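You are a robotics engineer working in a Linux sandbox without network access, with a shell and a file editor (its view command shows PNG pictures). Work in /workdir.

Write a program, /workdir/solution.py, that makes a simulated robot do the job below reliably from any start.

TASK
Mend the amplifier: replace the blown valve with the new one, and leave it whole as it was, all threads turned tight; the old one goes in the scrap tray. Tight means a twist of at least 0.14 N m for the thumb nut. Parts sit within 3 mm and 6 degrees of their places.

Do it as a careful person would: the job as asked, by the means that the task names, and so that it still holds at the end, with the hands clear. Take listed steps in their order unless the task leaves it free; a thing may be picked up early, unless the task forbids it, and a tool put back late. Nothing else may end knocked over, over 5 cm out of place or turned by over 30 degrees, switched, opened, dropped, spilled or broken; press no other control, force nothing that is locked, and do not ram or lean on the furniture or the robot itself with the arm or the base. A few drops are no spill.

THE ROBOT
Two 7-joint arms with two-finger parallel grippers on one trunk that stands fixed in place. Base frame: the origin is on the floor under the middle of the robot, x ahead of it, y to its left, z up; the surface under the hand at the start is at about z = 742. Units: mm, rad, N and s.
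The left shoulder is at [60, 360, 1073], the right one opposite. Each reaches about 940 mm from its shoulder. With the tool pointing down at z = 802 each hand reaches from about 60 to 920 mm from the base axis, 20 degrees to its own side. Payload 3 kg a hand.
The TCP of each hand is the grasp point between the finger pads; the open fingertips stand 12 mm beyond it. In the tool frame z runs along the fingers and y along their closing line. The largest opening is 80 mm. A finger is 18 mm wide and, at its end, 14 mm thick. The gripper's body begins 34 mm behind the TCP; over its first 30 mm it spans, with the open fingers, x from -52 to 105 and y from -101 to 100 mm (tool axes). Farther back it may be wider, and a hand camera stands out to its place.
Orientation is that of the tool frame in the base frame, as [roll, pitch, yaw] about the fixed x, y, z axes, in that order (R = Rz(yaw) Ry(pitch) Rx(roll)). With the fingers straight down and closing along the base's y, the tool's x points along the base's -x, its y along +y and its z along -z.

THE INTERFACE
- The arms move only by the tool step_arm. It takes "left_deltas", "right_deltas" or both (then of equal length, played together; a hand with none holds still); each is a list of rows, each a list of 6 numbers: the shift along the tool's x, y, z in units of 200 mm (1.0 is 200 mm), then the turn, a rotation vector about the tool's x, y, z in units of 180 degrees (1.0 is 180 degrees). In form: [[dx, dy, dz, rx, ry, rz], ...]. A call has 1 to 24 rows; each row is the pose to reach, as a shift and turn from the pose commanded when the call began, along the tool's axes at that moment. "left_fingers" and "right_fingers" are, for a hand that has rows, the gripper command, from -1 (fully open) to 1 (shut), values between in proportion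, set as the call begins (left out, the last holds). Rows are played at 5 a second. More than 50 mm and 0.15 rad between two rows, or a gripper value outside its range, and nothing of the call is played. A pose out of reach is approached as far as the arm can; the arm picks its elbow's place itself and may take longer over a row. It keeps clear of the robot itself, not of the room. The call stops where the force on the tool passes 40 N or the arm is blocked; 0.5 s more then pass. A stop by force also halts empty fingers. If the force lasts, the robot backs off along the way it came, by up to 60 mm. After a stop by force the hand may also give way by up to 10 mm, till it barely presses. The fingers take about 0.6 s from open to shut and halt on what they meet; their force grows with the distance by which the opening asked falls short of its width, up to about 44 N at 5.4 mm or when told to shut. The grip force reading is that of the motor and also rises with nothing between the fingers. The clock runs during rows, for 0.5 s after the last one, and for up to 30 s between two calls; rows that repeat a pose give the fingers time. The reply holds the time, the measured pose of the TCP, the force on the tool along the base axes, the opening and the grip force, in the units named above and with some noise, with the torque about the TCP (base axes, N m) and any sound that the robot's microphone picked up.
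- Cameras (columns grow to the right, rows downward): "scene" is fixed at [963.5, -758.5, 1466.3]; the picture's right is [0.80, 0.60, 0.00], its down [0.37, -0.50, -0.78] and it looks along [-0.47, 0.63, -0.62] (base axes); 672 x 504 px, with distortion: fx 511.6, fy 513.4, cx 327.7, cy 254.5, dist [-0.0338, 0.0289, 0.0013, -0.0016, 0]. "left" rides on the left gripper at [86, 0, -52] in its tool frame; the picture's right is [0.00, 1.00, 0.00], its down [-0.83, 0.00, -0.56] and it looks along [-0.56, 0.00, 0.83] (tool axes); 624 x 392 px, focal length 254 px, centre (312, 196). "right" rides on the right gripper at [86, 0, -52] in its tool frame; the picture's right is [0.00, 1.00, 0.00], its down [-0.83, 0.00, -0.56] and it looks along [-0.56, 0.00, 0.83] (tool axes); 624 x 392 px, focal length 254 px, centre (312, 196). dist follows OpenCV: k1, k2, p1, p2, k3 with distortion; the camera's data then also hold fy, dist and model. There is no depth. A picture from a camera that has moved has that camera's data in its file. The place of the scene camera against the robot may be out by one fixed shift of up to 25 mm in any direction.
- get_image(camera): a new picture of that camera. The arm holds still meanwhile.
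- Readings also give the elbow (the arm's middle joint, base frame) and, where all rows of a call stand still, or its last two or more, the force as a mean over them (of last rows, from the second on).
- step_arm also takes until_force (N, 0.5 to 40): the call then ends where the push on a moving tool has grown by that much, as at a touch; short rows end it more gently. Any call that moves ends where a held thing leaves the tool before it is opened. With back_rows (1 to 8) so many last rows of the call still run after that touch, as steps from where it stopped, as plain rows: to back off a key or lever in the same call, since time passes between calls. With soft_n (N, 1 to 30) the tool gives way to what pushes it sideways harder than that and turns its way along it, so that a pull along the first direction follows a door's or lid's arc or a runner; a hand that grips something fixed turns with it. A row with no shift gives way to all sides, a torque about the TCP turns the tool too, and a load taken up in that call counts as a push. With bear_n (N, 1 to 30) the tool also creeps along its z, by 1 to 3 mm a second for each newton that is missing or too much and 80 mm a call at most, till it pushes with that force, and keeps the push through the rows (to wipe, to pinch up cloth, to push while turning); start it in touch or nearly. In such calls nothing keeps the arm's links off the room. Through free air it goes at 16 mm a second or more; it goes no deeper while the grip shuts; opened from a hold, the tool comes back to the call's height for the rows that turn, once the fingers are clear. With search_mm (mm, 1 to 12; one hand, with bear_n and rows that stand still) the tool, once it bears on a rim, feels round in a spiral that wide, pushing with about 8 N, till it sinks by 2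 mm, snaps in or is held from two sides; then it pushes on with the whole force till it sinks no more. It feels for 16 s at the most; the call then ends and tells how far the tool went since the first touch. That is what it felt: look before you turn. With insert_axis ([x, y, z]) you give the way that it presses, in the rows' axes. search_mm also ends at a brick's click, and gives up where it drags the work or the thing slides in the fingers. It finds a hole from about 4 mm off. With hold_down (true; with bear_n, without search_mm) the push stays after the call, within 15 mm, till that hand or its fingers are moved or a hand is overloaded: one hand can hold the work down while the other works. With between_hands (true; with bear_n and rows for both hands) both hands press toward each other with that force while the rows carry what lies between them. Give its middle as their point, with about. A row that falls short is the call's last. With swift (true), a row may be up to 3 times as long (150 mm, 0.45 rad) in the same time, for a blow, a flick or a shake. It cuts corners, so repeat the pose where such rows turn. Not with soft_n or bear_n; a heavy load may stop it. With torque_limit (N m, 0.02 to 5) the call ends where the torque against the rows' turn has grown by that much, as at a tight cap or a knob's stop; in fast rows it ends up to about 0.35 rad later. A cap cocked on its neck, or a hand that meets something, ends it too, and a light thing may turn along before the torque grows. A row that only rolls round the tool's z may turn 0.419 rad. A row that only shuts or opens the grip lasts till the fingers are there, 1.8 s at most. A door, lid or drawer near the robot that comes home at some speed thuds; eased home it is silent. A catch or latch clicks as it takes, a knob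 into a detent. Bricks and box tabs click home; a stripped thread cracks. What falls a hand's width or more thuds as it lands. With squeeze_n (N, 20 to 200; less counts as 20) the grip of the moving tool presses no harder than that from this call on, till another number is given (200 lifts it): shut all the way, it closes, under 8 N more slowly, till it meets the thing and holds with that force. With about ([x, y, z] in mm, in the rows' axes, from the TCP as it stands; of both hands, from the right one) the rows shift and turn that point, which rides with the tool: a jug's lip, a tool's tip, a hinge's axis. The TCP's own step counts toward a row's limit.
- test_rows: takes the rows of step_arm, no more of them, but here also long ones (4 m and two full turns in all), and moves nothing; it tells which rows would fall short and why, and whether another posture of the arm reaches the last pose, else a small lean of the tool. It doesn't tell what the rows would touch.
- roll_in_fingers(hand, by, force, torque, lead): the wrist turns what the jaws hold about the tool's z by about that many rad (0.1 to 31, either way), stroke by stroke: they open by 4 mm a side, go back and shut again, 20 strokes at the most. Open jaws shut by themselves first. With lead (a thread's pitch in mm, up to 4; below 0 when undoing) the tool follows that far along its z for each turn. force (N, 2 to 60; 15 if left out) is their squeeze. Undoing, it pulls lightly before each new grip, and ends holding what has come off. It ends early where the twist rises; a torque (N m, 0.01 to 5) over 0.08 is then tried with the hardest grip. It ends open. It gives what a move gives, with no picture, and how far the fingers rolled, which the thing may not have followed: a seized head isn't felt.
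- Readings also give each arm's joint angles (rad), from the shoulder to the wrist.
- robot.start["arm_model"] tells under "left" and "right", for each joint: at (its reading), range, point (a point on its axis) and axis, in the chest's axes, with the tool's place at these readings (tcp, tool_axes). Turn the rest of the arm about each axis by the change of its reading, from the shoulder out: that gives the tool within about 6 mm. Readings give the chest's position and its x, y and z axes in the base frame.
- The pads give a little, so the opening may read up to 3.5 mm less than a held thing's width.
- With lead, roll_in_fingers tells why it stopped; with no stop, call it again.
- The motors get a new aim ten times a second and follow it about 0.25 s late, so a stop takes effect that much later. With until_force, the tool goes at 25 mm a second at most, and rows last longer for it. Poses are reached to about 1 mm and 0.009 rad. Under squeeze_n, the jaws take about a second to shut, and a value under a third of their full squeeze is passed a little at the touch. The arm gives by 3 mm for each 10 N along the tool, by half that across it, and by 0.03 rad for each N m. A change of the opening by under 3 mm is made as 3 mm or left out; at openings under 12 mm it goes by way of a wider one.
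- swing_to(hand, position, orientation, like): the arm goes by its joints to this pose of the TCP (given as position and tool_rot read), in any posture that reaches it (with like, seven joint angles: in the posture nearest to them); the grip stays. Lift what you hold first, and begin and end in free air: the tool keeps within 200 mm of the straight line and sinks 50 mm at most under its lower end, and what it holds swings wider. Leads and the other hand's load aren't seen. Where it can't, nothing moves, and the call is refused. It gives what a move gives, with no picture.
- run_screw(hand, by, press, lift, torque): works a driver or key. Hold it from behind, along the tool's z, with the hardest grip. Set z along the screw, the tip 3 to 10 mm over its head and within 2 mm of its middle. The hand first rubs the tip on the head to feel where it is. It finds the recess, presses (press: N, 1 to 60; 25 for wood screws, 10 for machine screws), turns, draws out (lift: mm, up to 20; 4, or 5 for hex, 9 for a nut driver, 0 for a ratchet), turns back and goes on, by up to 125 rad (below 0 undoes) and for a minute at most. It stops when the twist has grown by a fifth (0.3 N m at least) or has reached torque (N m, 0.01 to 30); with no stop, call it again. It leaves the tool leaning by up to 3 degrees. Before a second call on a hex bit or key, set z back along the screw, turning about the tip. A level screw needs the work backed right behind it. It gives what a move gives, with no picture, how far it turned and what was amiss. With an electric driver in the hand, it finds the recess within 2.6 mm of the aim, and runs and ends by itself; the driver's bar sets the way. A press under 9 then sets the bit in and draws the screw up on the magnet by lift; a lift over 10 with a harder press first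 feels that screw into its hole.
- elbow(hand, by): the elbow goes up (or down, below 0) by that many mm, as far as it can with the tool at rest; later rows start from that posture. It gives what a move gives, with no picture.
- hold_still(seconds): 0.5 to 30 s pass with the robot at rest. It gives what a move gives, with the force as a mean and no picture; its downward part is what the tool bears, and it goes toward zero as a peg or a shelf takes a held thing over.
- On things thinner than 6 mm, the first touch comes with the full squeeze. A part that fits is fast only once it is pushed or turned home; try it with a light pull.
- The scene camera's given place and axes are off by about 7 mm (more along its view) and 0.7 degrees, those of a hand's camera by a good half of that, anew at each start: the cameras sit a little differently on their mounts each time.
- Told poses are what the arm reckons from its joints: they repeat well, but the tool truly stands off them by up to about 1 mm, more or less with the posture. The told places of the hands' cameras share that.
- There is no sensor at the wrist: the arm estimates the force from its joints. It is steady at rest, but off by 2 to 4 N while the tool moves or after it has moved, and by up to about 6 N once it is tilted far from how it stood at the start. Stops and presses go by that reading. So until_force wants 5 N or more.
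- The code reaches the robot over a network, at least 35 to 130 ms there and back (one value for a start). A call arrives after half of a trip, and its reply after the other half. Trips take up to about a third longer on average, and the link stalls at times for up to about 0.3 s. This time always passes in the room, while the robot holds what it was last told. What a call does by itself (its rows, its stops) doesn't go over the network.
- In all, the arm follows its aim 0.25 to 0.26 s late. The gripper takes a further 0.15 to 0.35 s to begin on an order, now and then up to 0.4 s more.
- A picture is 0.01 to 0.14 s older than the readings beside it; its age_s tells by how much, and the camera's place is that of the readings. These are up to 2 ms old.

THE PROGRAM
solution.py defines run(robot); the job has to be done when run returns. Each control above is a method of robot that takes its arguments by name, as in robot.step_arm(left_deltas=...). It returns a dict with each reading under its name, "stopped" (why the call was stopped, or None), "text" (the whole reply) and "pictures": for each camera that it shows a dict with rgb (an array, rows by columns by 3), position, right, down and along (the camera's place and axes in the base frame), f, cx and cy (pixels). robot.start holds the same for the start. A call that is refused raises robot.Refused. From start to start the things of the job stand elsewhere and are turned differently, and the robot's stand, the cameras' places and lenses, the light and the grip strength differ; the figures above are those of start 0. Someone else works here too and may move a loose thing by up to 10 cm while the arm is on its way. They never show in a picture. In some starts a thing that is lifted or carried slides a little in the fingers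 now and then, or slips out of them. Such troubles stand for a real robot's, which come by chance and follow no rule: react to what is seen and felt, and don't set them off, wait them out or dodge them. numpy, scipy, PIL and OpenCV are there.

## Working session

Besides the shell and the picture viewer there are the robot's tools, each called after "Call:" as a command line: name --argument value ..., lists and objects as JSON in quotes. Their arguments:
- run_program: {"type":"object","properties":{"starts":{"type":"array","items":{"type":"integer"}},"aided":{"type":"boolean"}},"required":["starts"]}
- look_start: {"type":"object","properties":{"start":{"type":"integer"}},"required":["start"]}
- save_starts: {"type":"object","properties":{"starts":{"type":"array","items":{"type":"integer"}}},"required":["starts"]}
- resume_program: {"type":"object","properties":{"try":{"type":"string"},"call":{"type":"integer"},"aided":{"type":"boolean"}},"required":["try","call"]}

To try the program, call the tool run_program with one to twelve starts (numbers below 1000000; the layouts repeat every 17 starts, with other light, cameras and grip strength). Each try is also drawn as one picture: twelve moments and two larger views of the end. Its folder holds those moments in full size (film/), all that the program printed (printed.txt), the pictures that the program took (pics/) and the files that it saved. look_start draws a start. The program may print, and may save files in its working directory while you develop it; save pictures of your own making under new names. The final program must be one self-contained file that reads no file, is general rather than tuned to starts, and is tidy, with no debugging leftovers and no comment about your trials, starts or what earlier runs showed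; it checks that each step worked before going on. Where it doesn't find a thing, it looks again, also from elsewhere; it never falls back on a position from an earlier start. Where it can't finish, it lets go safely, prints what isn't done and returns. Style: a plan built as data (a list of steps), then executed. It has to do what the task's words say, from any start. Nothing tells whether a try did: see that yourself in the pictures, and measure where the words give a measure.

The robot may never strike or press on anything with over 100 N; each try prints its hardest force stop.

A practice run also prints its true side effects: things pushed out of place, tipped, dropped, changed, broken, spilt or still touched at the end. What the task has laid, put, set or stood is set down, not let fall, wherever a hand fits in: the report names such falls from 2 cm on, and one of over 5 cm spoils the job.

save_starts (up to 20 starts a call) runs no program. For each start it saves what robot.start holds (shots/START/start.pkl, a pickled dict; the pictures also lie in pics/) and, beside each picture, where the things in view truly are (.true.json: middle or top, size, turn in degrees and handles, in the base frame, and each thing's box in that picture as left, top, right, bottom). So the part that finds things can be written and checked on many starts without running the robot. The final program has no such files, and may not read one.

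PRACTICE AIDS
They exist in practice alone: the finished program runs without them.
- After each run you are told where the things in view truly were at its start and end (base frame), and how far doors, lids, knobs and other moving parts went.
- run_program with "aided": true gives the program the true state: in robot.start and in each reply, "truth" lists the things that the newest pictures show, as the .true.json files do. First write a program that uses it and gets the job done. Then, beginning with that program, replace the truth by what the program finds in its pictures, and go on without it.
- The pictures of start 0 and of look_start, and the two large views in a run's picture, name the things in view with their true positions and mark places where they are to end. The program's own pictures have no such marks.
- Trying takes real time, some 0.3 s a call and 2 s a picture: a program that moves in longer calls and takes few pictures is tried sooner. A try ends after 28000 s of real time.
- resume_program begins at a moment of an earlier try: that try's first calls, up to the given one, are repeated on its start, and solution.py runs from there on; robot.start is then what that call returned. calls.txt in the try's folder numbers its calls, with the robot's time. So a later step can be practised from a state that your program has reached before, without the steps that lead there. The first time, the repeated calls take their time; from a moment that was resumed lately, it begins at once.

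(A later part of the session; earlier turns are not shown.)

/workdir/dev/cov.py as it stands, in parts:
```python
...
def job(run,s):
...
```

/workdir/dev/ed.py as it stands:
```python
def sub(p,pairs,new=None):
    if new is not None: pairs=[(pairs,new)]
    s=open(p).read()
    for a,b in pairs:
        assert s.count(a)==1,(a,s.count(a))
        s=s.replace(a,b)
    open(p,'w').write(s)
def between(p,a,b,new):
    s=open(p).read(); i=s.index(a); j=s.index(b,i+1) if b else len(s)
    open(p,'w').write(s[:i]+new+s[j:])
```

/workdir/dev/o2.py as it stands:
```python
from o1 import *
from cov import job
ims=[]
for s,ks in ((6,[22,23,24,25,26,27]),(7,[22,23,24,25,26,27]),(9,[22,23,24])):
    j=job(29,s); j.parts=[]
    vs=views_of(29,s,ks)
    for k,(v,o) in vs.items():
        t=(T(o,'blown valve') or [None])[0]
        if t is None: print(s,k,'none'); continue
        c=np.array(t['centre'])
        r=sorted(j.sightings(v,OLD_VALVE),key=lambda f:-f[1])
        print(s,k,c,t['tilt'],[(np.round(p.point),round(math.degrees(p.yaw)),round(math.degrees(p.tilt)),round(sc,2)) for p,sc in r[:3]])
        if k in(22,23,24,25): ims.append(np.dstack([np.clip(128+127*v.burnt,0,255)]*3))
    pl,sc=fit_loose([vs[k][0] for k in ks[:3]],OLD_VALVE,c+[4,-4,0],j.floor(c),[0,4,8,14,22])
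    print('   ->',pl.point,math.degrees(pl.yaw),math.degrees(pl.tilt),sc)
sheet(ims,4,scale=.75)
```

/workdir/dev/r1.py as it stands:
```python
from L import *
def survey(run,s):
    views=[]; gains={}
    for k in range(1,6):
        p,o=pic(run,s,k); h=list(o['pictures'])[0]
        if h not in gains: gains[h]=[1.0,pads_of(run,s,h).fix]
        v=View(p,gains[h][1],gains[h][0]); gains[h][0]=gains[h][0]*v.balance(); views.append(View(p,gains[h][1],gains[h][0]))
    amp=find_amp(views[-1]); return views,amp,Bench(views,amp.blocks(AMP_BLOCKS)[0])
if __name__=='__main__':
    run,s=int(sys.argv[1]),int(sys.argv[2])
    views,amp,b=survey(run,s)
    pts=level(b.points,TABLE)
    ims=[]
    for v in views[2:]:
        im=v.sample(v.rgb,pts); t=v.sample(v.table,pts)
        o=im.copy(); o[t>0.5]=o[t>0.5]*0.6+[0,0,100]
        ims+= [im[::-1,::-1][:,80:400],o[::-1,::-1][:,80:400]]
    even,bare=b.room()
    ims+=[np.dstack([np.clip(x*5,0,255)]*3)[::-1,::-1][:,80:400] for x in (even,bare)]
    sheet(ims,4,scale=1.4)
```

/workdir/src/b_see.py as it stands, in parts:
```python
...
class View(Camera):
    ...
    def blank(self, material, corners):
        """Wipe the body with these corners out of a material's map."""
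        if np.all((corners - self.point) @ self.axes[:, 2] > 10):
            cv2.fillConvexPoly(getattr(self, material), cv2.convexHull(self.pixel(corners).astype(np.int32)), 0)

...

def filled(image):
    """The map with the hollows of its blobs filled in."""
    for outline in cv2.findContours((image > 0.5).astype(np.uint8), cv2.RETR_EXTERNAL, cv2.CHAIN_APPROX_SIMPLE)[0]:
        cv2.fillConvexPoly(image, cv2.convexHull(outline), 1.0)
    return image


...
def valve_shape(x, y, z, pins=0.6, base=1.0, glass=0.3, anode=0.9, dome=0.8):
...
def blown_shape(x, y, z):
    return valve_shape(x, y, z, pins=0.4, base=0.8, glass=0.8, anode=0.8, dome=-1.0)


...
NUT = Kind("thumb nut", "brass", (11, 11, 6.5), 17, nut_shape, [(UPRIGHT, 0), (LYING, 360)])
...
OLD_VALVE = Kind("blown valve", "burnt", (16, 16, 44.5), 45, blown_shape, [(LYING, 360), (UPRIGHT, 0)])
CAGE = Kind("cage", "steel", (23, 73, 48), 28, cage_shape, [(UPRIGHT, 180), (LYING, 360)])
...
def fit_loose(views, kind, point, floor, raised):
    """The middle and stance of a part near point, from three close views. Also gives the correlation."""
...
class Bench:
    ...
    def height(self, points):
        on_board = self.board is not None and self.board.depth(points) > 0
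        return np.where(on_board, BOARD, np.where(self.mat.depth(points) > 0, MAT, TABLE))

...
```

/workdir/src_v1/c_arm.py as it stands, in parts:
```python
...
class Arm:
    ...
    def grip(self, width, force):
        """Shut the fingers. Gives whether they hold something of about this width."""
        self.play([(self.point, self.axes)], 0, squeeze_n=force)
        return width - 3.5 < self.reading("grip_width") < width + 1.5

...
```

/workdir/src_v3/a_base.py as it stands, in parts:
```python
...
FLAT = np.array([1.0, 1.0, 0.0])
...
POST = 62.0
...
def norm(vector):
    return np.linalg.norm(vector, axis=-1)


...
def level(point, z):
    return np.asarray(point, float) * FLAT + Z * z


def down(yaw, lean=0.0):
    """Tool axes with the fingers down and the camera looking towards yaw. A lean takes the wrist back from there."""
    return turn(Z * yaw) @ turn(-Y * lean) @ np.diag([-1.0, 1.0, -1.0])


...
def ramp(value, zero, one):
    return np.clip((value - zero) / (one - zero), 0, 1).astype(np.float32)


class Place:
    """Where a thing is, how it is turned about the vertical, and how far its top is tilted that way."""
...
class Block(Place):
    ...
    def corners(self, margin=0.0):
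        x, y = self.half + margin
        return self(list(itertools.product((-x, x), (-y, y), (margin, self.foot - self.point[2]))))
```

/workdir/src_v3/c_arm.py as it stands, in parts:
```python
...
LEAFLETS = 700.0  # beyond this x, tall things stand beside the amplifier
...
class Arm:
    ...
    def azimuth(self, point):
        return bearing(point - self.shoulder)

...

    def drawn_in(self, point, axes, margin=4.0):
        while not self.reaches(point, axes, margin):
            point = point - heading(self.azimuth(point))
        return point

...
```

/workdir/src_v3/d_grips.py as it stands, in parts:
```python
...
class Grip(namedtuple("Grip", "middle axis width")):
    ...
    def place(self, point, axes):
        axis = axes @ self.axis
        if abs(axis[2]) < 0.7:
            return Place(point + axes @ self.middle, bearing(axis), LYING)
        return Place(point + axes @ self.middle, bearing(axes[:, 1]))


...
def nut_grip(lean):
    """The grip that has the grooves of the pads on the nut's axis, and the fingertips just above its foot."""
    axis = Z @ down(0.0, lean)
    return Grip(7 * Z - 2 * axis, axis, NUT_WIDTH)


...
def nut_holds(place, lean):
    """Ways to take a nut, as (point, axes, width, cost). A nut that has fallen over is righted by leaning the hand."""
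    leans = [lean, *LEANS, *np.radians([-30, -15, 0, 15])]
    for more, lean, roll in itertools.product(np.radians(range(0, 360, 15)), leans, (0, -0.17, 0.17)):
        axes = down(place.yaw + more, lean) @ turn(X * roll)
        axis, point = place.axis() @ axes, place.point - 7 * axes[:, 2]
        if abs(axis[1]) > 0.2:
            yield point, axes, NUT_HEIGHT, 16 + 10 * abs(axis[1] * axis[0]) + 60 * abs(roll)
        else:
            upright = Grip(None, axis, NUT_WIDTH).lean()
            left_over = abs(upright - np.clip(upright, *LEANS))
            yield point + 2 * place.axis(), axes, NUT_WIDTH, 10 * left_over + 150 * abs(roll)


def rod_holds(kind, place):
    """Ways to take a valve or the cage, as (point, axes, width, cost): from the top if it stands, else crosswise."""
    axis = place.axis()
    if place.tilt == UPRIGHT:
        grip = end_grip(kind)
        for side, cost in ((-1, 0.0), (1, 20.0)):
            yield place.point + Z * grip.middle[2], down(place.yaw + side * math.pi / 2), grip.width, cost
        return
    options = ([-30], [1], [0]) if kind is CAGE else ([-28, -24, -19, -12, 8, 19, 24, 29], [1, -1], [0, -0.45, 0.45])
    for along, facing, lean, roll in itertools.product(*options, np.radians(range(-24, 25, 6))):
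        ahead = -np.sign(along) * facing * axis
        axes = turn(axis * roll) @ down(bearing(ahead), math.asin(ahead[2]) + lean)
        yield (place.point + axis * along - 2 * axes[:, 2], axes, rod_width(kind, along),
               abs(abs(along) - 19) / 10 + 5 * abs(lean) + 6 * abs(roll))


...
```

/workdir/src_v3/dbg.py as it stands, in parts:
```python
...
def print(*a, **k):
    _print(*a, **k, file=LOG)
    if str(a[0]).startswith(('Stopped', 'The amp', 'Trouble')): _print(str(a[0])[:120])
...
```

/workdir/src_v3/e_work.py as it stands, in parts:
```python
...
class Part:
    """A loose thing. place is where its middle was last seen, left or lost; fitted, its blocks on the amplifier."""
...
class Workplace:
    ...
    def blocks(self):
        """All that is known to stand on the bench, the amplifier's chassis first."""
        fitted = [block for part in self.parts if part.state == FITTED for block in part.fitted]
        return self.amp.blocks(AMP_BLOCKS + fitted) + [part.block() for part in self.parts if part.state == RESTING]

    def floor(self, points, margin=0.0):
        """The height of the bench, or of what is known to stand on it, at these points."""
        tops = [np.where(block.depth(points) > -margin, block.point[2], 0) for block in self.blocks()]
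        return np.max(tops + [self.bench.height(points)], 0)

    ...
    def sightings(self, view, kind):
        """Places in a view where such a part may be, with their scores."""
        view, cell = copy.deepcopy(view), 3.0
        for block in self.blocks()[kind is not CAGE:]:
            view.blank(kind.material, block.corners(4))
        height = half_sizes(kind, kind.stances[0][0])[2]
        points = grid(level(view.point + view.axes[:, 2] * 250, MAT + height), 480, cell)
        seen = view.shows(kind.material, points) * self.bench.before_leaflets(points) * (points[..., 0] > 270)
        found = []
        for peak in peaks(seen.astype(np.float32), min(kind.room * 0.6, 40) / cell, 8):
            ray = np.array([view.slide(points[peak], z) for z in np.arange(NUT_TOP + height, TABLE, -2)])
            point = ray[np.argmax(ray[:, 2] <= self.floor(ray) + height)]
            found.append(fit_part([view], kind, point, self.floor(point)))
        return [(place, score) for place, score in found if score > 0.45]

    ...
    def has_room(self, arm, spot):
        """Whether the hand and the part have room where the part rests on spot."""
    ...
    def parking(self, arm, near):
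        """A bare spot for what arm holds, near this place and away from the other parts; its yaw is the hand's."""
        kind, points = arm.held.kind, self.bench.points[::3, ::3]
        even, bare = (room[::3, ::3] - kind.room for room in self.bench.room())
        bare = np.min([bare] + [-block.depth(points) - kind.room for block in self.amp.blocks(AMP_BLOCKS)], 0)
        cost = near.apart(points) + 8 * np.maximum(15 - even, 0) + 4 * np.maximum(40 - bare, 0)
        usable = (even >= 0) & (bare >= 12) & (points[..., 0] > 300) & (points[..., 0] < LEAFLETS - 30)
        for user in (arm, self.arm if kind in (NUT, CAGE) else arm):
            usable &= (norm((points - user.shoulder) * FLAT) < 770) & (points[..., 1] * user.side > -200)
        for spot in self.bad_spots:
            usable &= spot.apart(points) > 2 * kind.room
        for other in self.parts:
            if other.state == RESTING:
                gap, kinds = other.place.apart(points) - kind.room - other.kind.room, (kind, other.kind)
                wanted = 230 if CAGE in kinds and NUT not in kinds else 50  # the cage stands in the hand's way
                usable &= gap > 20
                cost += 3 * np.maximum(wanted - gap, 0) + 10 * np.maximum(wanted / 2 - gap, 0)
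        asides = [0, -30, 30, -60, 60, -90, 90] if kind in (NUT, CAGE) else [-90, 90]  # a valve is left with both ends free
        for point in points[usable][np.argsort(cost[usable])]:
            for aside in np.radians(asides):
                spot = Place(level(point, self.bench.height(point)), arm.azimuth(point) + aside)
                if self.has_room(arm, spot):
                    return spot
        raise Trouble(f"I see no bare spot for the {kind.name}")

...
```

View /workdir/v/a.png

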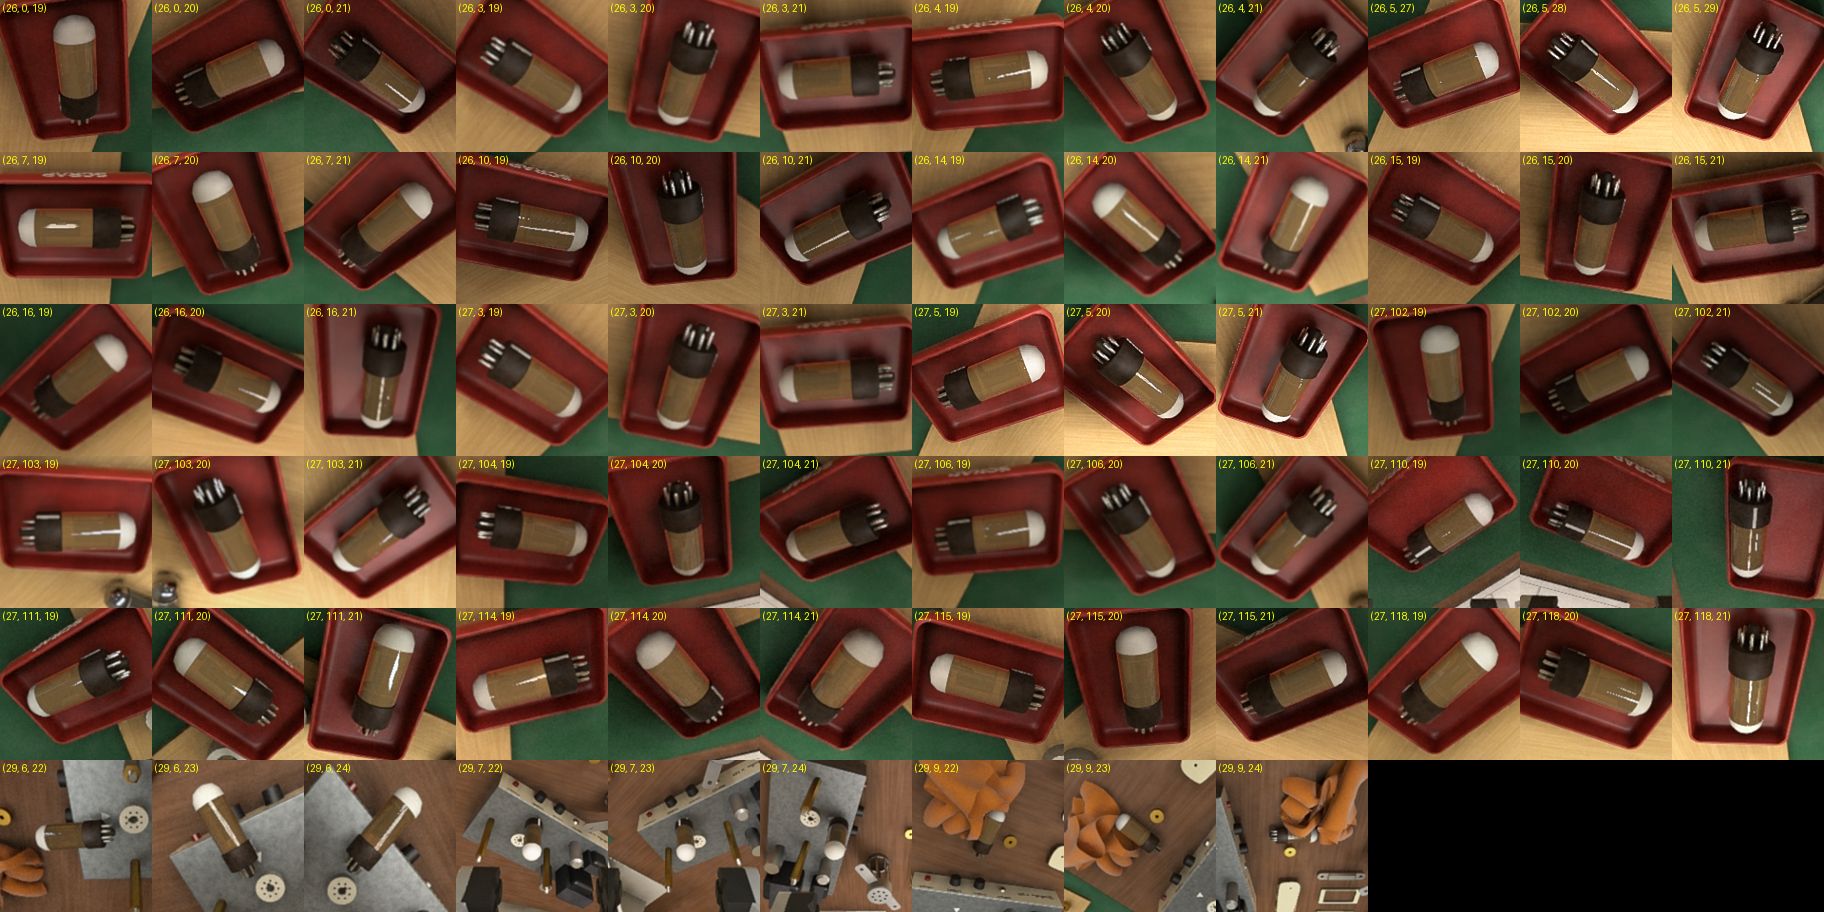

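```bash
cd /workdir/dev && python - <<'EOF'
from ed import *
p='/workdir/src/b_see.py'
between(p,'''        olive = ramp(''','''
    def shows(''','''        tan = self.open * ramp(yellow - warm, 0.06, 0.14) * ramp(np.abs(warm - 0.3), 0.2, 0.12) * ramp(shade, 1.4, 1.1)
        tan = cv2.morphologyEx(tan * (1 - self.brass), cv2.MORPH_OPEN, np.ones((5, 5)))
        ends = ramp(shade, 0.65, 0.45) * ramp(warm, 0.05, 0.12) - self.grey * ramp(shade, 1.0, 1.6)
        self.burnt = tan + (cv2.dilate(tan, np.ones((51, 51))) - tan) * ends  # a white dome counts below 0
''')
EOF
python o2.py
```

```text
6 22 [711. 137. 811.] 94 [(array([ 303., -107.,  758.]), 36, 90, 0.74), (array([348., -43., 756.]), 264, 90, 0.52)]
6 23 [711. 137. 811.] 94 [(array([708., 137., 812.]), 192, 90, 0.62)]
6 24 [711. 137. 811.] 94 [(array([738., 144., 812.]), 248, 90, 0.64), (array([561., 419., 756.]), 120, 90, 0.47), (array([561., 419., 756.]), 120, 90, 0.47)]
6 25 [711. 137. 811.] 94 [(array([737., 144., 812.]), 24, 90, 0.83), (array([606., 442., 756.]), 42, 90, 0.58), (array([ 510., -115.,  766.]), 150, 90, 0.54)]
6 26 [711. 137. 811.] 94 [(array([289., 162., 756.]), 276, 90, 0.63)]
6 27 [711. 137. 811.] 94 [(array([739., 144., 812.]), 26, 90, 0.79), (array([548., 383., 756.]), 254, 90, 0.52), (array([482., 409., 756.]), 188, 90, 0.51)]
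   -> [708.04 136.18 811.5 ] 192.00000000000003 90.0 0.6401877403259277
7 22 [ 733. -146.  840.] 0 [(array([ 759., -139.,  812.]), 14, 90, 0.82), (array([549., 171., 756.]), 260, 90, 0.51), (array([481., 136., 756.]), 268, 90, 0.49)]
7 23 [ 733. -146.  840.] 0 [(array([ 754., -165.,  812.]), 316, 90, 0.82)]
7 24 [ 733. -146.  840.] 0 [(array([ 738., -130.,  812.]), 78, 90, 0.8), (array([ 350., -278.,  756.]), 164, 90, 0.62), (array([ 320., -219.,  756.]), 346, 90, 0.54)]
7 25 [ 733. -146.  840.] 0 []
7 26 [ 733. -146.  840.] 0 [(array([ 758., -116.,  812.]), 54, 90, 0.76), (array([ 735., -140.,  840.]), 0, 0, 0.73)]
7 27 [ 733. -146.  840.] 0 []
   -> [ 733.03 -146.27  840.  ] 0.0 0.0 0.7521407604217529
9 22 [ 621. -105.  756.] 92 [(array([ 617., -106.,  756.]), 178, 90, 0.88), (array([542., 179., 756.]), 254, 90, 0.52), (array([592., 211., 756.]), 256, 90, 0.52)]
9 23 [ 621. -105.  756.] 92 [(array([ 617., -104.,  756.]), 182, 90, 0.85), (array([ 484., -511.,  766.]), 326, 90, 0.54), (array([ 283., -354.,  756.]), 252, 90, 0.47)]
9 24 [ 621. -105.  756.] 92 [(array([ 405., -224.,  756.]), 156, 90, 0.67), (array([ 280., -118.,  756.]), 330, 90, 0.66), (array([ 282., -194.,  756.]), 278, 90, 0.58)]
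   -> [ 617.71 -105.12  756.  ] 180.0 90.0 0.8645581007003784
```

View /workdir/v/a.png

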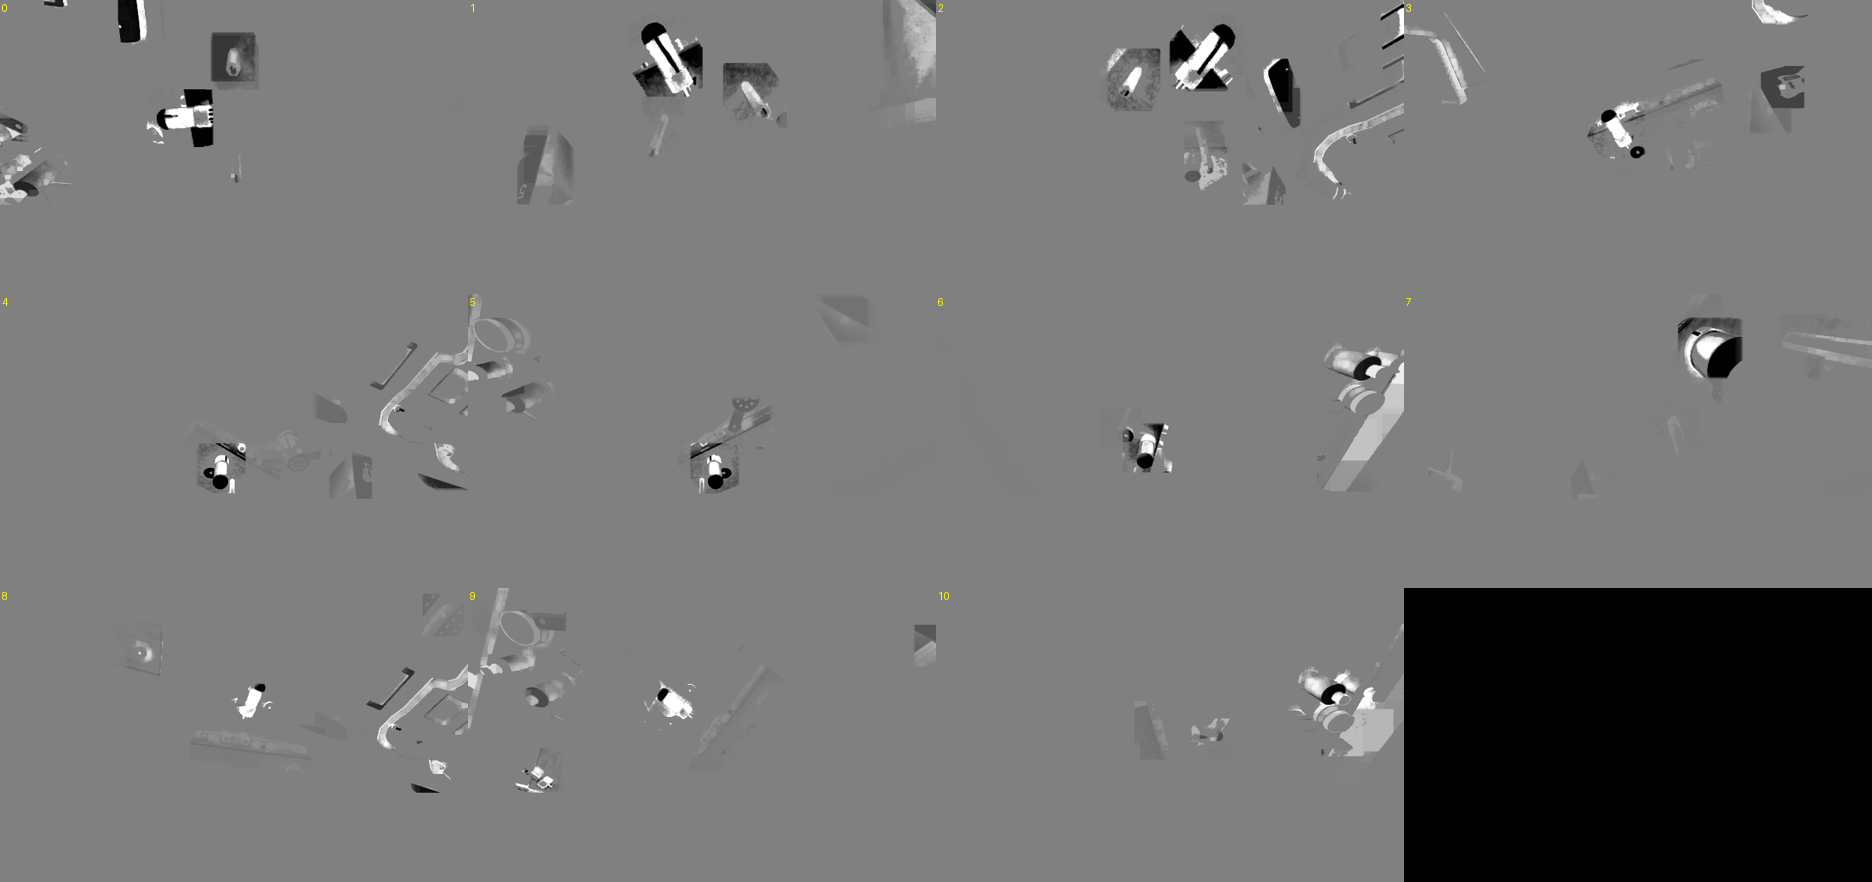

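```bash
cd /workdir/dev && python - <<'EOF'
from ed import *
p='/workdir/src/b_see.py'
between(p,'''        tan = self.open * ramp(''','''
    def shows(''','''        tan = self.open * ramp(yellow - warm, 0.06, 0.14) * ramp(np.abs(warm - 0.3), 0.2, 0.12) * ramp(shade, 1.4, 1.1)
        tan = cv2.morphologyEx(patches(tan * (1 - self.brass), 4), cv2.MORPH_CLOSE, np.ones((15, 15)))
        ends = ramp(shade, 0.65, 0.45) * ramp(warm, 0.05, 0.12) - patches(self.grey * ramp(shade, 1.0, 1.6), 8) / 2
        self.burnt = tan + (cv2.dilate(tan, np.ones((61, 61))) - tan) * ends  # a white dome counts below 0
''')
sub(p,'''def filled(image):''','''def patches(image, size):
    """The map without what is thinner than so many pixels."""
    return cv2.morphologyEx(image, cv2.MORPH_OPEN, np.ones((size, size)))


def filled(image):''')
sub(p,"patches(tan * (1 - self.brass), 4)","patches(tan * (1 - self.brass), 5)")
sub(p,"1.0, 1.6), 8) / 2","1.0, 1.6), 7) / 2")
sub(p,"pins=0.4, base=0.8, glass=0.8, anode=0.8, dome=-1.0","pins=0.4, base=0.8, glass=1.0, anode=1.0, dome=-0.6")
EOF
python o2.py
```

```text
6 22 [711. 137. 811.] 94 [(array([ 302., -106.,  758.]), 36, 90, 0.67), (array([371., -19., 756.]), 26, 90, 0.59), (array([674., 102., 756.]), 100, 90, 0.58)]
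6 23 [711. 137. 811.] 94 [(array([708., 137., 812.]), 192, 90, 0.63)]
6 24 [711. 137. 811.] 94 [(array([736., 144., 812.]), 248, 90, 0.58), (array([572., 401., 756.]), 298, 90, 0.49), (array([613., 421., 756.]), 270, 90, 0.49)]
6 25 [711. 137. 811.] 94 [(array([732., 141., 812.]), 10, 90, 0.8), (array([606., 441., 756.]), 44, 90, 0.67), (array([ 511., -115.,  766.]), 152, 90, 0.57)]
6 26 [711. 137. 811.] 94 [(array([264., 154., 756.]), 182, 90, 0.64), (array([301., 198., 756.]), 24, 90, 0.59), (array([680.,  91., 756.]), 94, 90, 0.55)]
6 27 [711. 137. 811.] 94 [(array([739., 144., 812.]), 24, 90, 0.74), (array([611., 425., 756.]), 274, 90, 0.59), (array([568., 402., 756.]), 306, 90, 0.55)]
   -> [707.64 136.18 811.5 ] 192.00000000000003 90.0 0.8343391418457031
7 22 [ 733. -146.  840.] 0 [(array([ 759., -139.,  812.]), 14, 90, 0.88), (array([549., 172., 756.]), 262, 90, 0.59)]
7 23 [ 733. -146.  840.] 0 [(array([ 754., -165.,  812.]), 316, 90, 0.87)]
7 24 [ 733. -146.  840.] 0 [(array([ 733., -144.,  840.]), 0, 0, 0.81), (array([682., -14., 756.]), 120, 90, 0.7), (array([ 374., -289.,  756.]), 330, 90, 0.65)]
7 25 [ 733. -146.  840.] 0 []
7 26 [ 733. -146.  840.] 0 [(array([ 735., -142.,  840.]), 0, 0, 0.82), (array([ 735., -142.,  840.]), 0, 0, 0.81)]
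7 27 [ 733. -146.  840.] 0 []
   -> [ 732.98 -146.8   840.  ] 0.0 0.0 0.8240728378295898
9 22 [ 621. -105.  756.] 92 [(array([ 617., -107.,  756.]), 178, 90, 0.89), (array([592., 213., 756.]), 258, 90, 0.6), (array([435., 250., 756.]), 140, 90, 0.58)]
9 23 [ 621. -105.  756.] 92 [(array([ 617., -104.,  756.]), 180, 90, 0.82), (array([ 463., -486.,  766.]), 82, 90, 0.65), (array([ 281., -354.,  756.]), 250, 90, 0.56)]
9 24 [ 621. -105.  756.] 92 [(array([ 424., -239.,  756.]), 316, 90, 0.67), (array([ 281., -191.,  756.]), 278, 90, 0.67), (array([ 282., -110.,  756.]), 328, 90, 0.62)]
   -> [ 618.38 -104.95  756.  ] 180.0 90.0 0.8559498190879822
```

View /workdir/v/a.png

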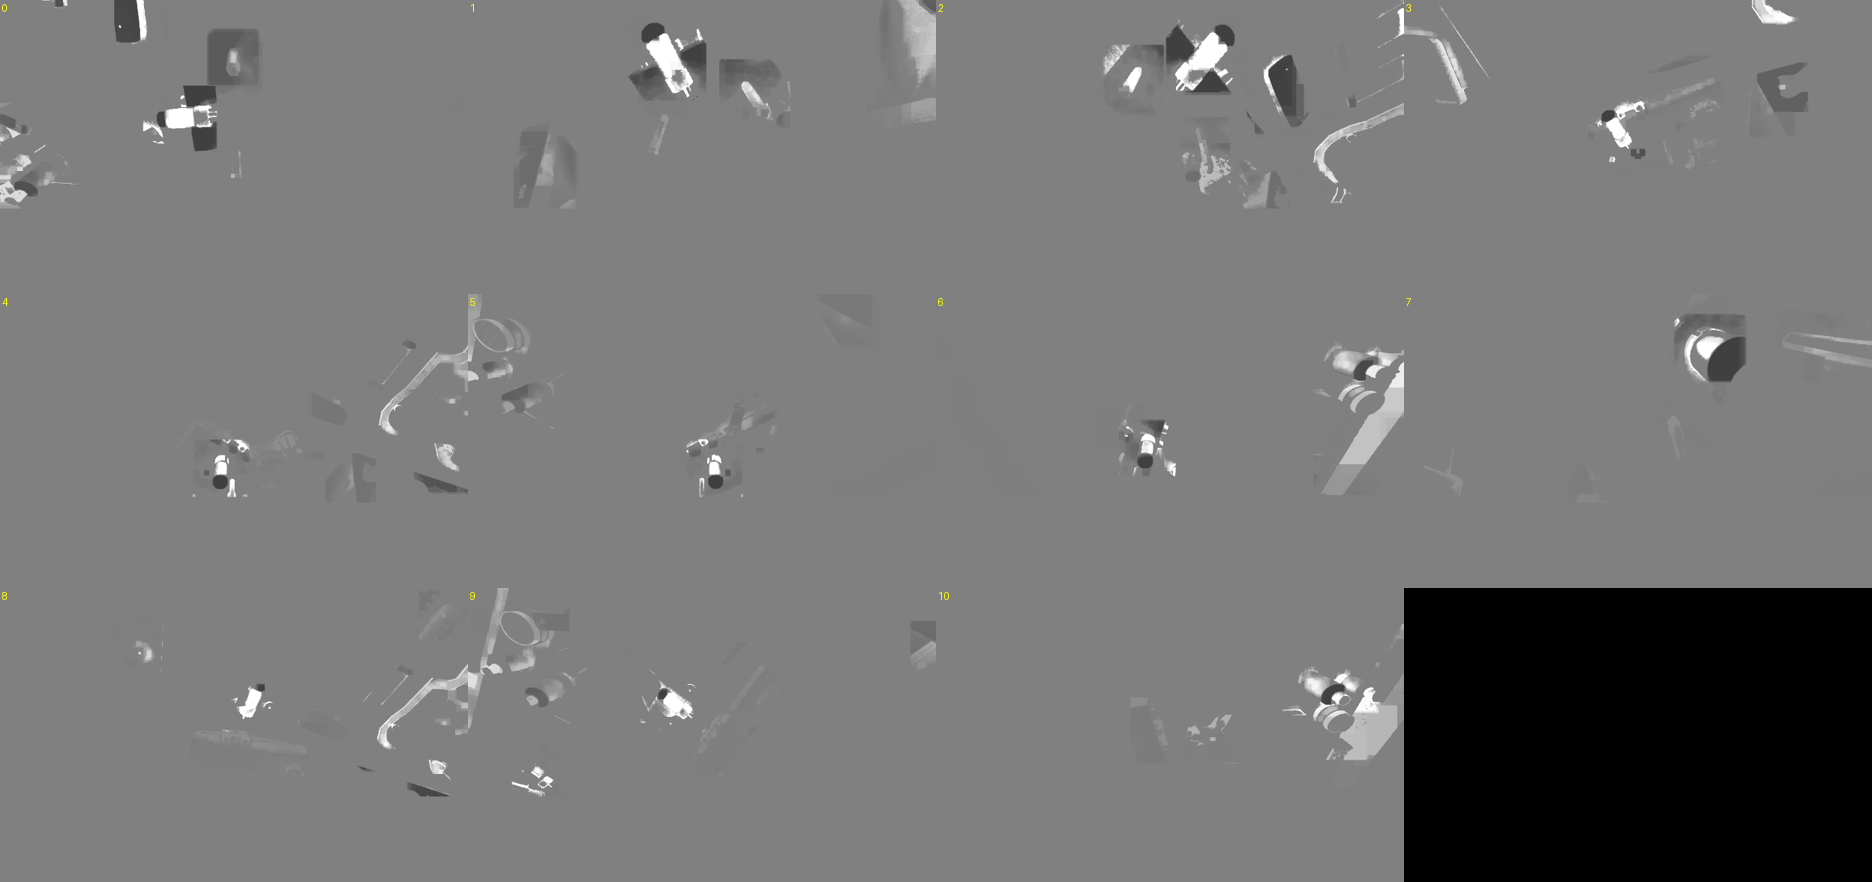

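```bash
cd /workdir/dev && python - <<'EOF'
from ed import *
sub('/workdir/src/b_see.py',"valve_shape(x, y, z, pins=0.4,","valve_shape(x, y, z - 2, pins=0.4,")
sub('/workdir/src/e_work.py','''        view, cell = copy.deepcopy(view), 3.0
        for block in self.blocks()[kind is not CAGE:]:
            view.blank(kind.material, block.corners(4))
''','''        view, cell, blocks = copy.deepcopy(view), 3.0, self.blocks()
        for look_alike in {"steel": blocks, "burnt": []}.get(kind.material, blocks[1:]):
            view.blank(kind.material, look_alike.corners(4))
''')
sub('o2.py','''    pl,sc=fit_loose([vs[k][0] for k in ks[:3]],OLD_VALVE,c+[4,-4,0],j.floor(c),[0,4,8,14,22])
    print('   ->',pl.point,math.degrees(pl.yaw),math.degrees(pl.tilt),sc)''','''    for kk in (ks[:3],ks[3:]):
      if kk:
        pl,sc=fit_loose([vs[k][0] for k in kk],OLD_VALVE,c+[14,-14,0],j.floor(c),[0,4,8,14,22])
        print('   ->',pl.point,math.degrees(pl.yaw),math.degrees(pl.tilt),sc)''')
EOF
python o2.py; python L.py 3 1 29:7:25 29:7:26 29:7:27 29:6:25 29:6:26 29:6:27;  grep -nE "STOP|ELBOW|!!|grasp|examine|DROP|SWING|TEST" ../runs/029_start7/log.txt | sed -n 1,12p | cut -c1-200
```

```text
6 22 [711. 137. 811.] 94 [(array([701., 129., 796.]), 188, 90, 0.73), (array([ 301., -107.,  758.]), 36, 90, 0.67), (array([370., -20., 756.]), 26, 90, 0.58)]
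6 23 [711. 137. 811.] 94 [(array([711., 134., 796.]), 192, 90, 0.84), (array([716., 138., 812.]), 26, 90, 0.61)]
6 24 [711. 137. 811.] 94 [(array([709., 139., 796.]), 192, 90, 0.8), (array([714., 136., 812.]), 14, 90, 0.66), (array([754., 206., 910.]), 234, 90, 0.63)]
6 25 [711. 137. 811.] 94 [(array([717., 132., 796.]), 190, 90, 0.85), (array([711., 136., 812.]), 194, 90, 0.84), (array([604., 439., 756.]), 44, 90, 0.67)]
6 26 [711. 137. 811.] 94 [(array([703., 123., 796.]), 186, 90, 0.76), (array([266., 153., 756.]), 182, 90, 0.64), (array([299., 197., 756.]), 24, 90, 0.6)]
6 27 [711. 137. 811.] 94 [(array([712., 137., 812.]), 190, 90, 0.82), (array([715., 144., 796.]), 190, 90, 0.82), (array([724., 139., 812.]), 26, 90, 0.62)]
   -> [709.57 136.64 811.5 ] 192.00000000000003 90.0 0.8346108794212341
   -> [709.55 137.39 811.5 ] 190.0 90.0 0.8321187496185303
7 22 [ 733. -146.  840.] 0 [(array([ 757., -139.,  812.]), 14, 90, 0.88), (array([549., 174., 756.]), 262, 90, 0.59), (array([ 687., -113.,  796.]), 30, 90, 0.58)]
7 23 [ 733. -146.  840.] 0 [(array([ 752., -163.,  812.]), 316, 90, 0.87)]
7 24 [ 733. -146.  840.] 0 [(array([ 735., -133.,  812.]), 78, 90, 0.83), (array([682., -14., 756.]), 118, 90, 0.68), (array([ 372., -288.,  756.]), 328, 90, 0.65)]
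7 25 [ 733. -146.  840.] 0 []
7 26 [ 733. -146.  840.] 0 [(array([ 731., -147.,  840.]), 0, 0, 0.84), (array([ 732., -145.,  840.]), 0, 0, 0.84)]
7 27 [ 733. -146.  840.] 0 []
   -> [ 733.12 -146.29  840.  ] 0.0 0.0 0.8049129247665405
   -> [ 727.99 -145.07  840.  ] 0.0 0.0 0.7733068466186523
9 22 [ 621. -105.  756.] 92 [(array([ 619., -107.,  756.]), 178, 90, 0.89), (array([593., 214., 756.]), 258, 90, 0.6), (array([596., 240., 756.]), 84, 90, 0.57)]
9 23 [ 621. -105.  756.] 92 [(array([ 619., -104.,  756.]), 180, 90, 0.82), (array([ 463., -488.,  766.]), 82, 90, 0.65), (array([ 281., -353.,  756.]), 248, 90, 0.55)]
9 24 [ 621. -105.  756.] 92 [(array([ 408., -225.,  756.]), 156, 90, 0.69), (array([ 281., -189.,  756.]), 278, 90, 0.66), (array([ 281., -109.,  756.]), 328, 90, 0.63)]
   -> [ 620.45 -104.86  756.  ] 178.0 90.0 0.8560492992401123
25:    [219] grasp right cage at [ 778.  -158.9  893. ] yaw 73 z-axis [   0.    0. -100.] middle [ 0.  0. 37.] lean 0 w 46.0 cost ()
32:    [244] grasp right blown valve at [ 778.1 -159.   868.5] yaw -17 z-axis [   0.    0. -100.] middle [ 0.  0. 27.] lean 0 w 29.0 cost ()
35:    [255] DROP ('drop', 'blown valve', 1, 55, 9) r [ 732.  -146.2  913.1] d[-0.6 -0.9 -0.4] F[1.3, 0.2, 1.5] w28.2/28.9
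36:   !! Trouble the blown valve slipped out of the right hand | check_hold:760 < play:1962 < move:778 < take_valve:1616 < <lambda>:1644 < fetch:1231 < scrap_valve:1644
43:    [278 p21] examine: scrap tray guess <[ 488.7 -554.8  762. ] -4.0> -> <[ 485.5 -552.7  762. ] -4.0>
49:    [302 p27] examine: blown valve guess <[ 721.1 -228.2  811.5] 336.0 t90> -> None
51:    [316 p30] examine: blown valve guess <[687.6 186.2 756. ] 212.0 t90> -> None
52:      [319] SWING left [-0.171, -0.696, -0.138, 2.63, -0.098, 1.204, -0.246] [380.1, 470.3, 1100.1]
53:      [321] ELBOW right [-157.1, -203.0, 1259.0] [-0.325, -1.007, 1.318, 3.028, 1.248, 1.04, 0.419] [281.1, -210.5, 879.9]
54:      [332] SWING right [-0.169, -0.698, -0.141, 2.634, -0.098, 1.201, -0.241] [380.2, -469.6, 1099.4]
56:    [336 p33] examine: blown valve guess <[ 277.5 -215.9  756. ] 108.0 t90> -> None
57:      [339] SWING right [-0.171, -0.695, -0.138, 2.628, -0.094, 1.206, -0.246] [380.3, -469.8, 1100.1]
```

View /workdir/v/a.png

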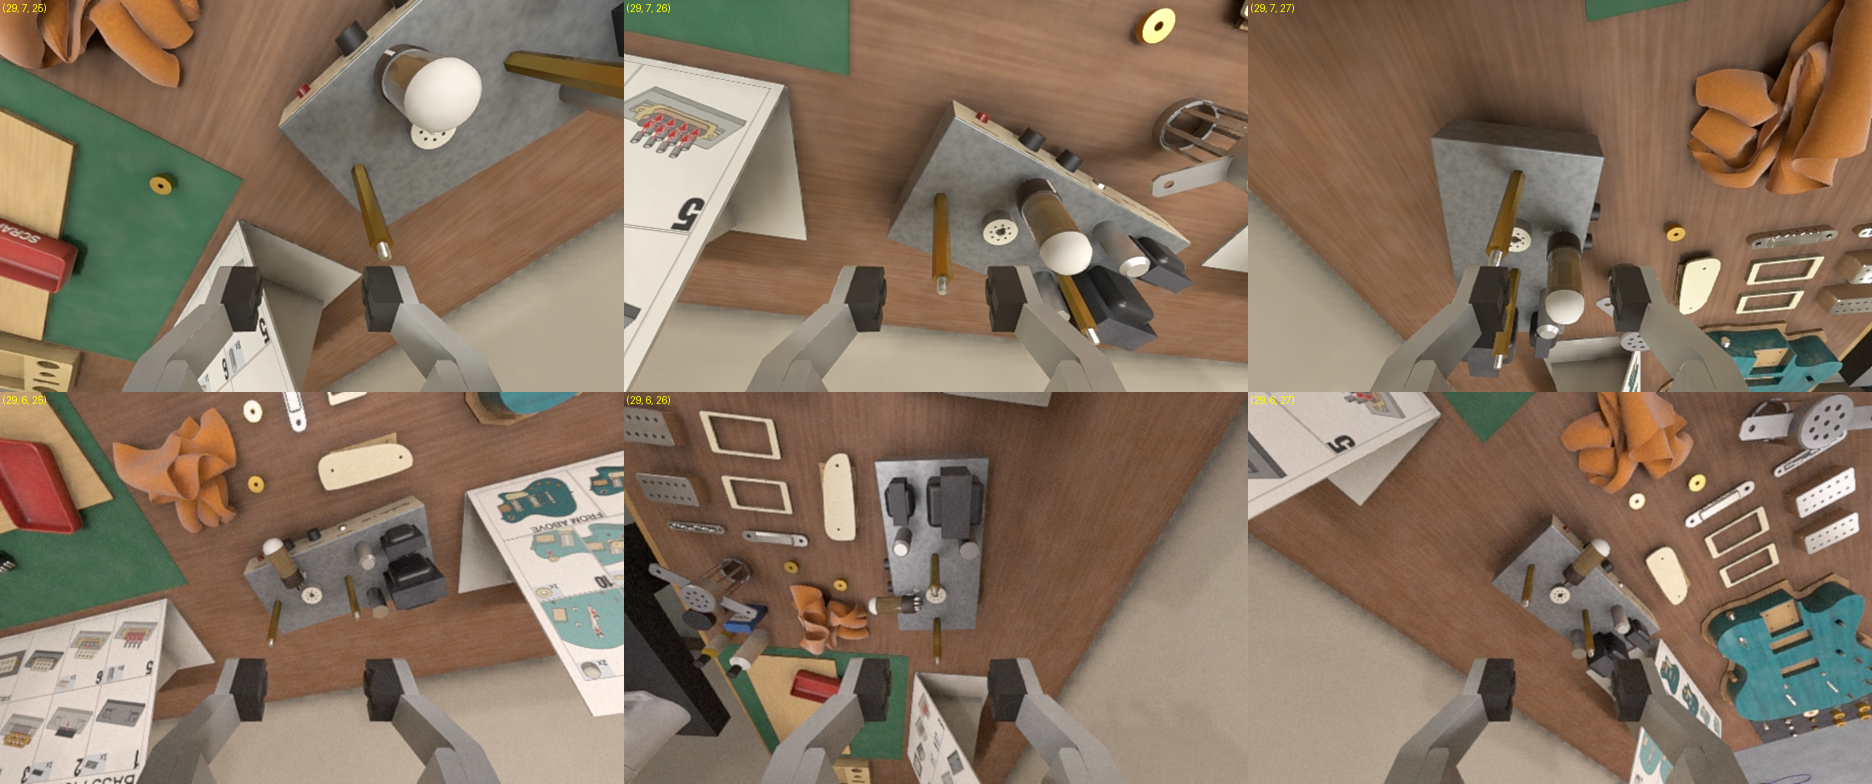

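```bash
cd /workdir/dev && python - <<'EOF'
from ed import *
p='/workdir/src/d_grips.py'
sub(p,'''        for side, cost in ((-1, 0.0), (1, 20.0)):
            yield place.point + Z * grip.middle[2], down(place.yaw + side * math.pi / 2), grip.width, cost
        return
''','''        for more, cost in ((-90, 0), (90, 20)) if kind is CAGE else ((more, 0) for more in range(0, 360, 15)):
            yield place.point + Z * grip.middle[2], down(place.yaw + math.radians(more)), grip.width, cost
        return
''')
sub(p,"np.radians([-30, -15, 0, 15])]","np.radians([-60, -30, -15, 0, 15, 45, 60])]")
EOF
time python cov.py 29 13 12
```

```text
13 0.0 0.6672811059907834
13 1.5707963267948966 0.6709677419354839
12 0.0 0.5224153705397987
12 1.5707963267948966 0.5242451967063129
real	6m11.096s
user	12m13.924s
sys	0m0.491s
```

View /workdir/v/a.png

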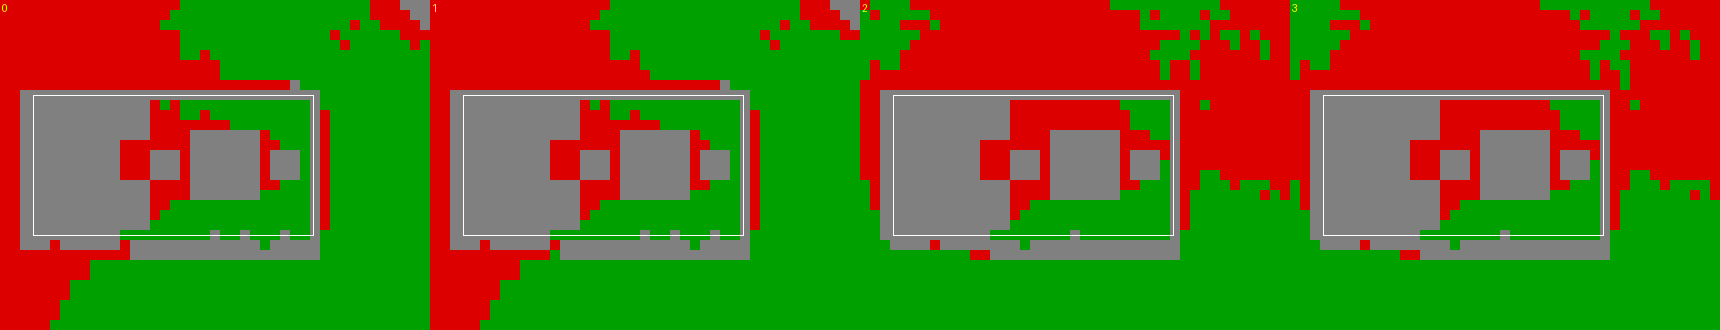

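```bash
cd /workdir/dev && python - <<'EOF'
from ed import *
p='/workdir/src/e_work.py'
sub(p,'''        usable = (even >= 0) & (bare >= 12) & (points[..., 0] > 300) & (points[..., 0] < LEAFLETS - 30)
        for user in (arm, self.arm if kind in (NUT, CAGE) else arm):
            usable &= (norm((points - user.shoulder) * FLAT) < 770) & (points[..., 1] * user.side > -200)
''','''        usable = (even >= 0) & (bare >= 12) & (points[..., 0] > 300) & (points[..., 0] < LEAFLETS - 30)
        usable &= arm.covers(points)
        cost += 1000 * (kind in (NUT, CAGE)) * ~self.arm.covers(points)
''')
sub(p,'''        asides = [0, -30, 30, -60, 60, -90, 90] if kind in (NUT, CAGE) else [-90, 90]  # a valve is left with both ends free
        for point in points[usable][np.argsort(cost[usable])]:
            for aside in np.radians(asides):
                spot = Place(level(point, self.bench.height(point)), arm.azimuth(point) + aside)
                if self.has_room(arm, spot):
                    return spot
''','''        asides = [0, 30, 60, 90, 120, 150] if kind in (NUT, CAGE) else [90]  # a valve is left with both ends free
        for point, aside, side in itertools.product(points[usable][np.argsort(cost[usable])], asides, (-1, 1)):
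            spot = Place(level(point, self.bench.height(point)), arm.azimuth(point) + side * math.radians(aside))
            if self.has_room(arm, spot):
                return spot
''')
sub('/workdir/src/c_arm.py','''    def drawn_in(self''','''    def covers(self, points):
        """Whether each point lies in the part of the bench where the arm works with ease."""
        return (norm((points - self.shoulder) * FLAT) < 770) & (points[..., 1] * self.side > -200)

    def drawn_in(self''')
EOF
ls -d ../runs/02[679]_start* | tr '\n' ' '; cat > p2.py <<'EOF'
from cov import *
import time
def one(a):
    run,s=a
    j=job(run,s); del j.doubts; out=[]
    ends=[j.amp(X*sd*POST) for sd in (1,-1)]
    j.arm=min((j.left,j.right),key=lambda arm:max(norm((e-arm.shoulder)*FLAT) for e in ends))
    for arm in (j.left,j.right):
      for lean in (-42,30):
        arm.held=Part(NUT); arm.grip=nut_grip(math.radians(lean)); t=time.time()
        try: r=j.parking(arm,Place(j.amp([0,-100,0]))); r=(np.round(r.point[:2]).astype(int).tolist(),round(math.degrees(r.yaw-arm.azimuth(r.point))),bool(j.arm.covers(r.point)))
        except Trouble: r='NONE'
        out.append(f'{arm.name[0]}{lean} {r} {time.time()-t:.0f}s')
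    return f'{s%17} {j.arm.name[0]} '+' | '.join(out)
if __name__=='__main__':
    seen={}
    for d in sorted(glob.glob('/workdir/runs/02[679]_start*')):
        run,s=map(int,re.findall(r'(\d+)_start(\d+)',d)[0]); seen.setdefault(s%17,(run,s))
    with Pool(2) as P:
        for r in P.imap(one,[seen[k] for k in sorted(seen)]): print(r)
EOF
python p2.py
```

```text
../runs/026_start0 ../runs/026_start10 ../runs/026_start11 ../runs/026_start12 ../runs/026_start14 ../runs/026_start15 ../runs/026_start16 ../runs/026_start3 ../runs/026_start4 ../runs/026_start5 ../runs/026_start7 ../runs/026_start8 ../runs/027_start102 ../runs/027_start103 ../runs/027_start104 ../runs/027_start106 ../runs/027_start108 ../runs/027_start110 ../runs/027_start111 ../runs/027_start114 ../runs/027_start115 ../runs/027_start118 ../runs/027_start3 ../runs/027_start5 ../runs/029_start1 ../runs/029_start10 ../runs/029_start11 ../runs/029_start12 ../runs/029_start13 ../runs/029_start14 ../runs/029_start2 ../runs/029_start3 ../runs/029_start5 ../runs/029_start6 ../runs/029_start7 ../runs/029_start9 0 l l-42 ([666, 63], -90, True) 0s | l30 ([666, 63], 30, True) 0s | r-42 ([666, 63], 150, True) 0s | r30 ([666, 63], 30, True) 0s
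1 l l-42 ([648, 18], -150, True) 0s | l30 ([648, 18], 30, True) 0s | r-42 ([648, 18], 120, True) 0s | r30 ([648, 27], -30, True) 0s
2 l l-42 ([594, 27], -120, True) 0s | l30 ([630, 63], 30, True) 0s | r-42 ([558, -9], 90, True) 0s | r30 ([612, 27], -60, True) 1s
3 l l-42 ([603, 126], -120, True) 0s | l30 ([639, 144], 30, True) 0s | r-42 ([621, 117], 120, True) 0s | r30 ([639, 144], -30, True) 0s
4 l l-42 ([657, 108], -120, True) 0s | l30 ([657, 99], 60, True) 0s | r-42 ([657, 99], 150, True) 0s | r30 ([657, 99], 0, True) 0s
5 l l-42 ([666, 189], -150, True) 1s | l30 ([621, 72], 30, True) 0s | r-42 ([621, 99], 90, True) 0s | r30 ([621, 90], -60, True) 0s
6 l l-42 ([630, 189], -120, True) 0s | l30 ([594, 189], 60, True) 1s | r-42 ([441, 117], 0, True) 1s | r30 ([450, 135], 60, True) 1s
7 r l-42 ([630, -81], -150, True) 0s | l30 ([639, -117], 30, True) 0s | r-42 ([639, -108], 150, True) 0s | r30 ([639, -117], -30, True) 0s
8 l l-42 ([666, 81], -150, True) 0s | l30 ([666, 81], 60, True) 0s | r-42 ([666, 81], 150, True) 0s | r30 ([666, 81], 0, True) 0s
9 r l-42 ([639, -54], -120, True) 0s | l30 ([621, -36], 60, True) 0s | r-42 ([594, -63], 90, True) 1s | r30 ([621, -54], 0, True) 0s
10 l l-42 ([657, 117], -150, True) 0s | l30 ([648, 126], 30, True) 0s | r-42 ([657, 126], 150, True) 0s | r30 ([648, 126], -30, True) 0s
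11 r l-42 ([594, 27], -120, True) 0s | l30 ([540, -9], -30, True) 1s | r-42 ([558, -9], 90, True) 0s | r30 ([549, 0], -90, True) 0s
12 r l-42 NONE 5s | l30 ([486, -9], -30, True) 2s | r-42 ([549, -18], 90, True) 1s | r30 ([621, -252], 0, True) 1s
13 r l-42 ([549, -63], -90, True) 1s | l30 ([576, -90], 60, True) 0s | r-42 ([666, 27], 120, True) 0s | r30 ([630, -45], -30, True) 0s
14 r l-42 ([441, -90], 60, True) 1s | l30 ([549, -45], 0, True) 1s | r-42 ([540, -45], 60, True) 1s | r30 ([558, -45], -60, True) 1s
15 l l-42 ([630, 45], -120, True) 0s | l30 ([585, 315], -30, True) 0s | r-42 ([630, 45], 120, True) 0s | r30 ([630, 45], -30, True) 0s
16 l l-42 ([666, -9], -120, True) 1s | l30 ([666, -9], 0, True) 1s | r-42 ([666, -9], 90, True) 0s | r30 ([666, -9], 0, True) 0s
```

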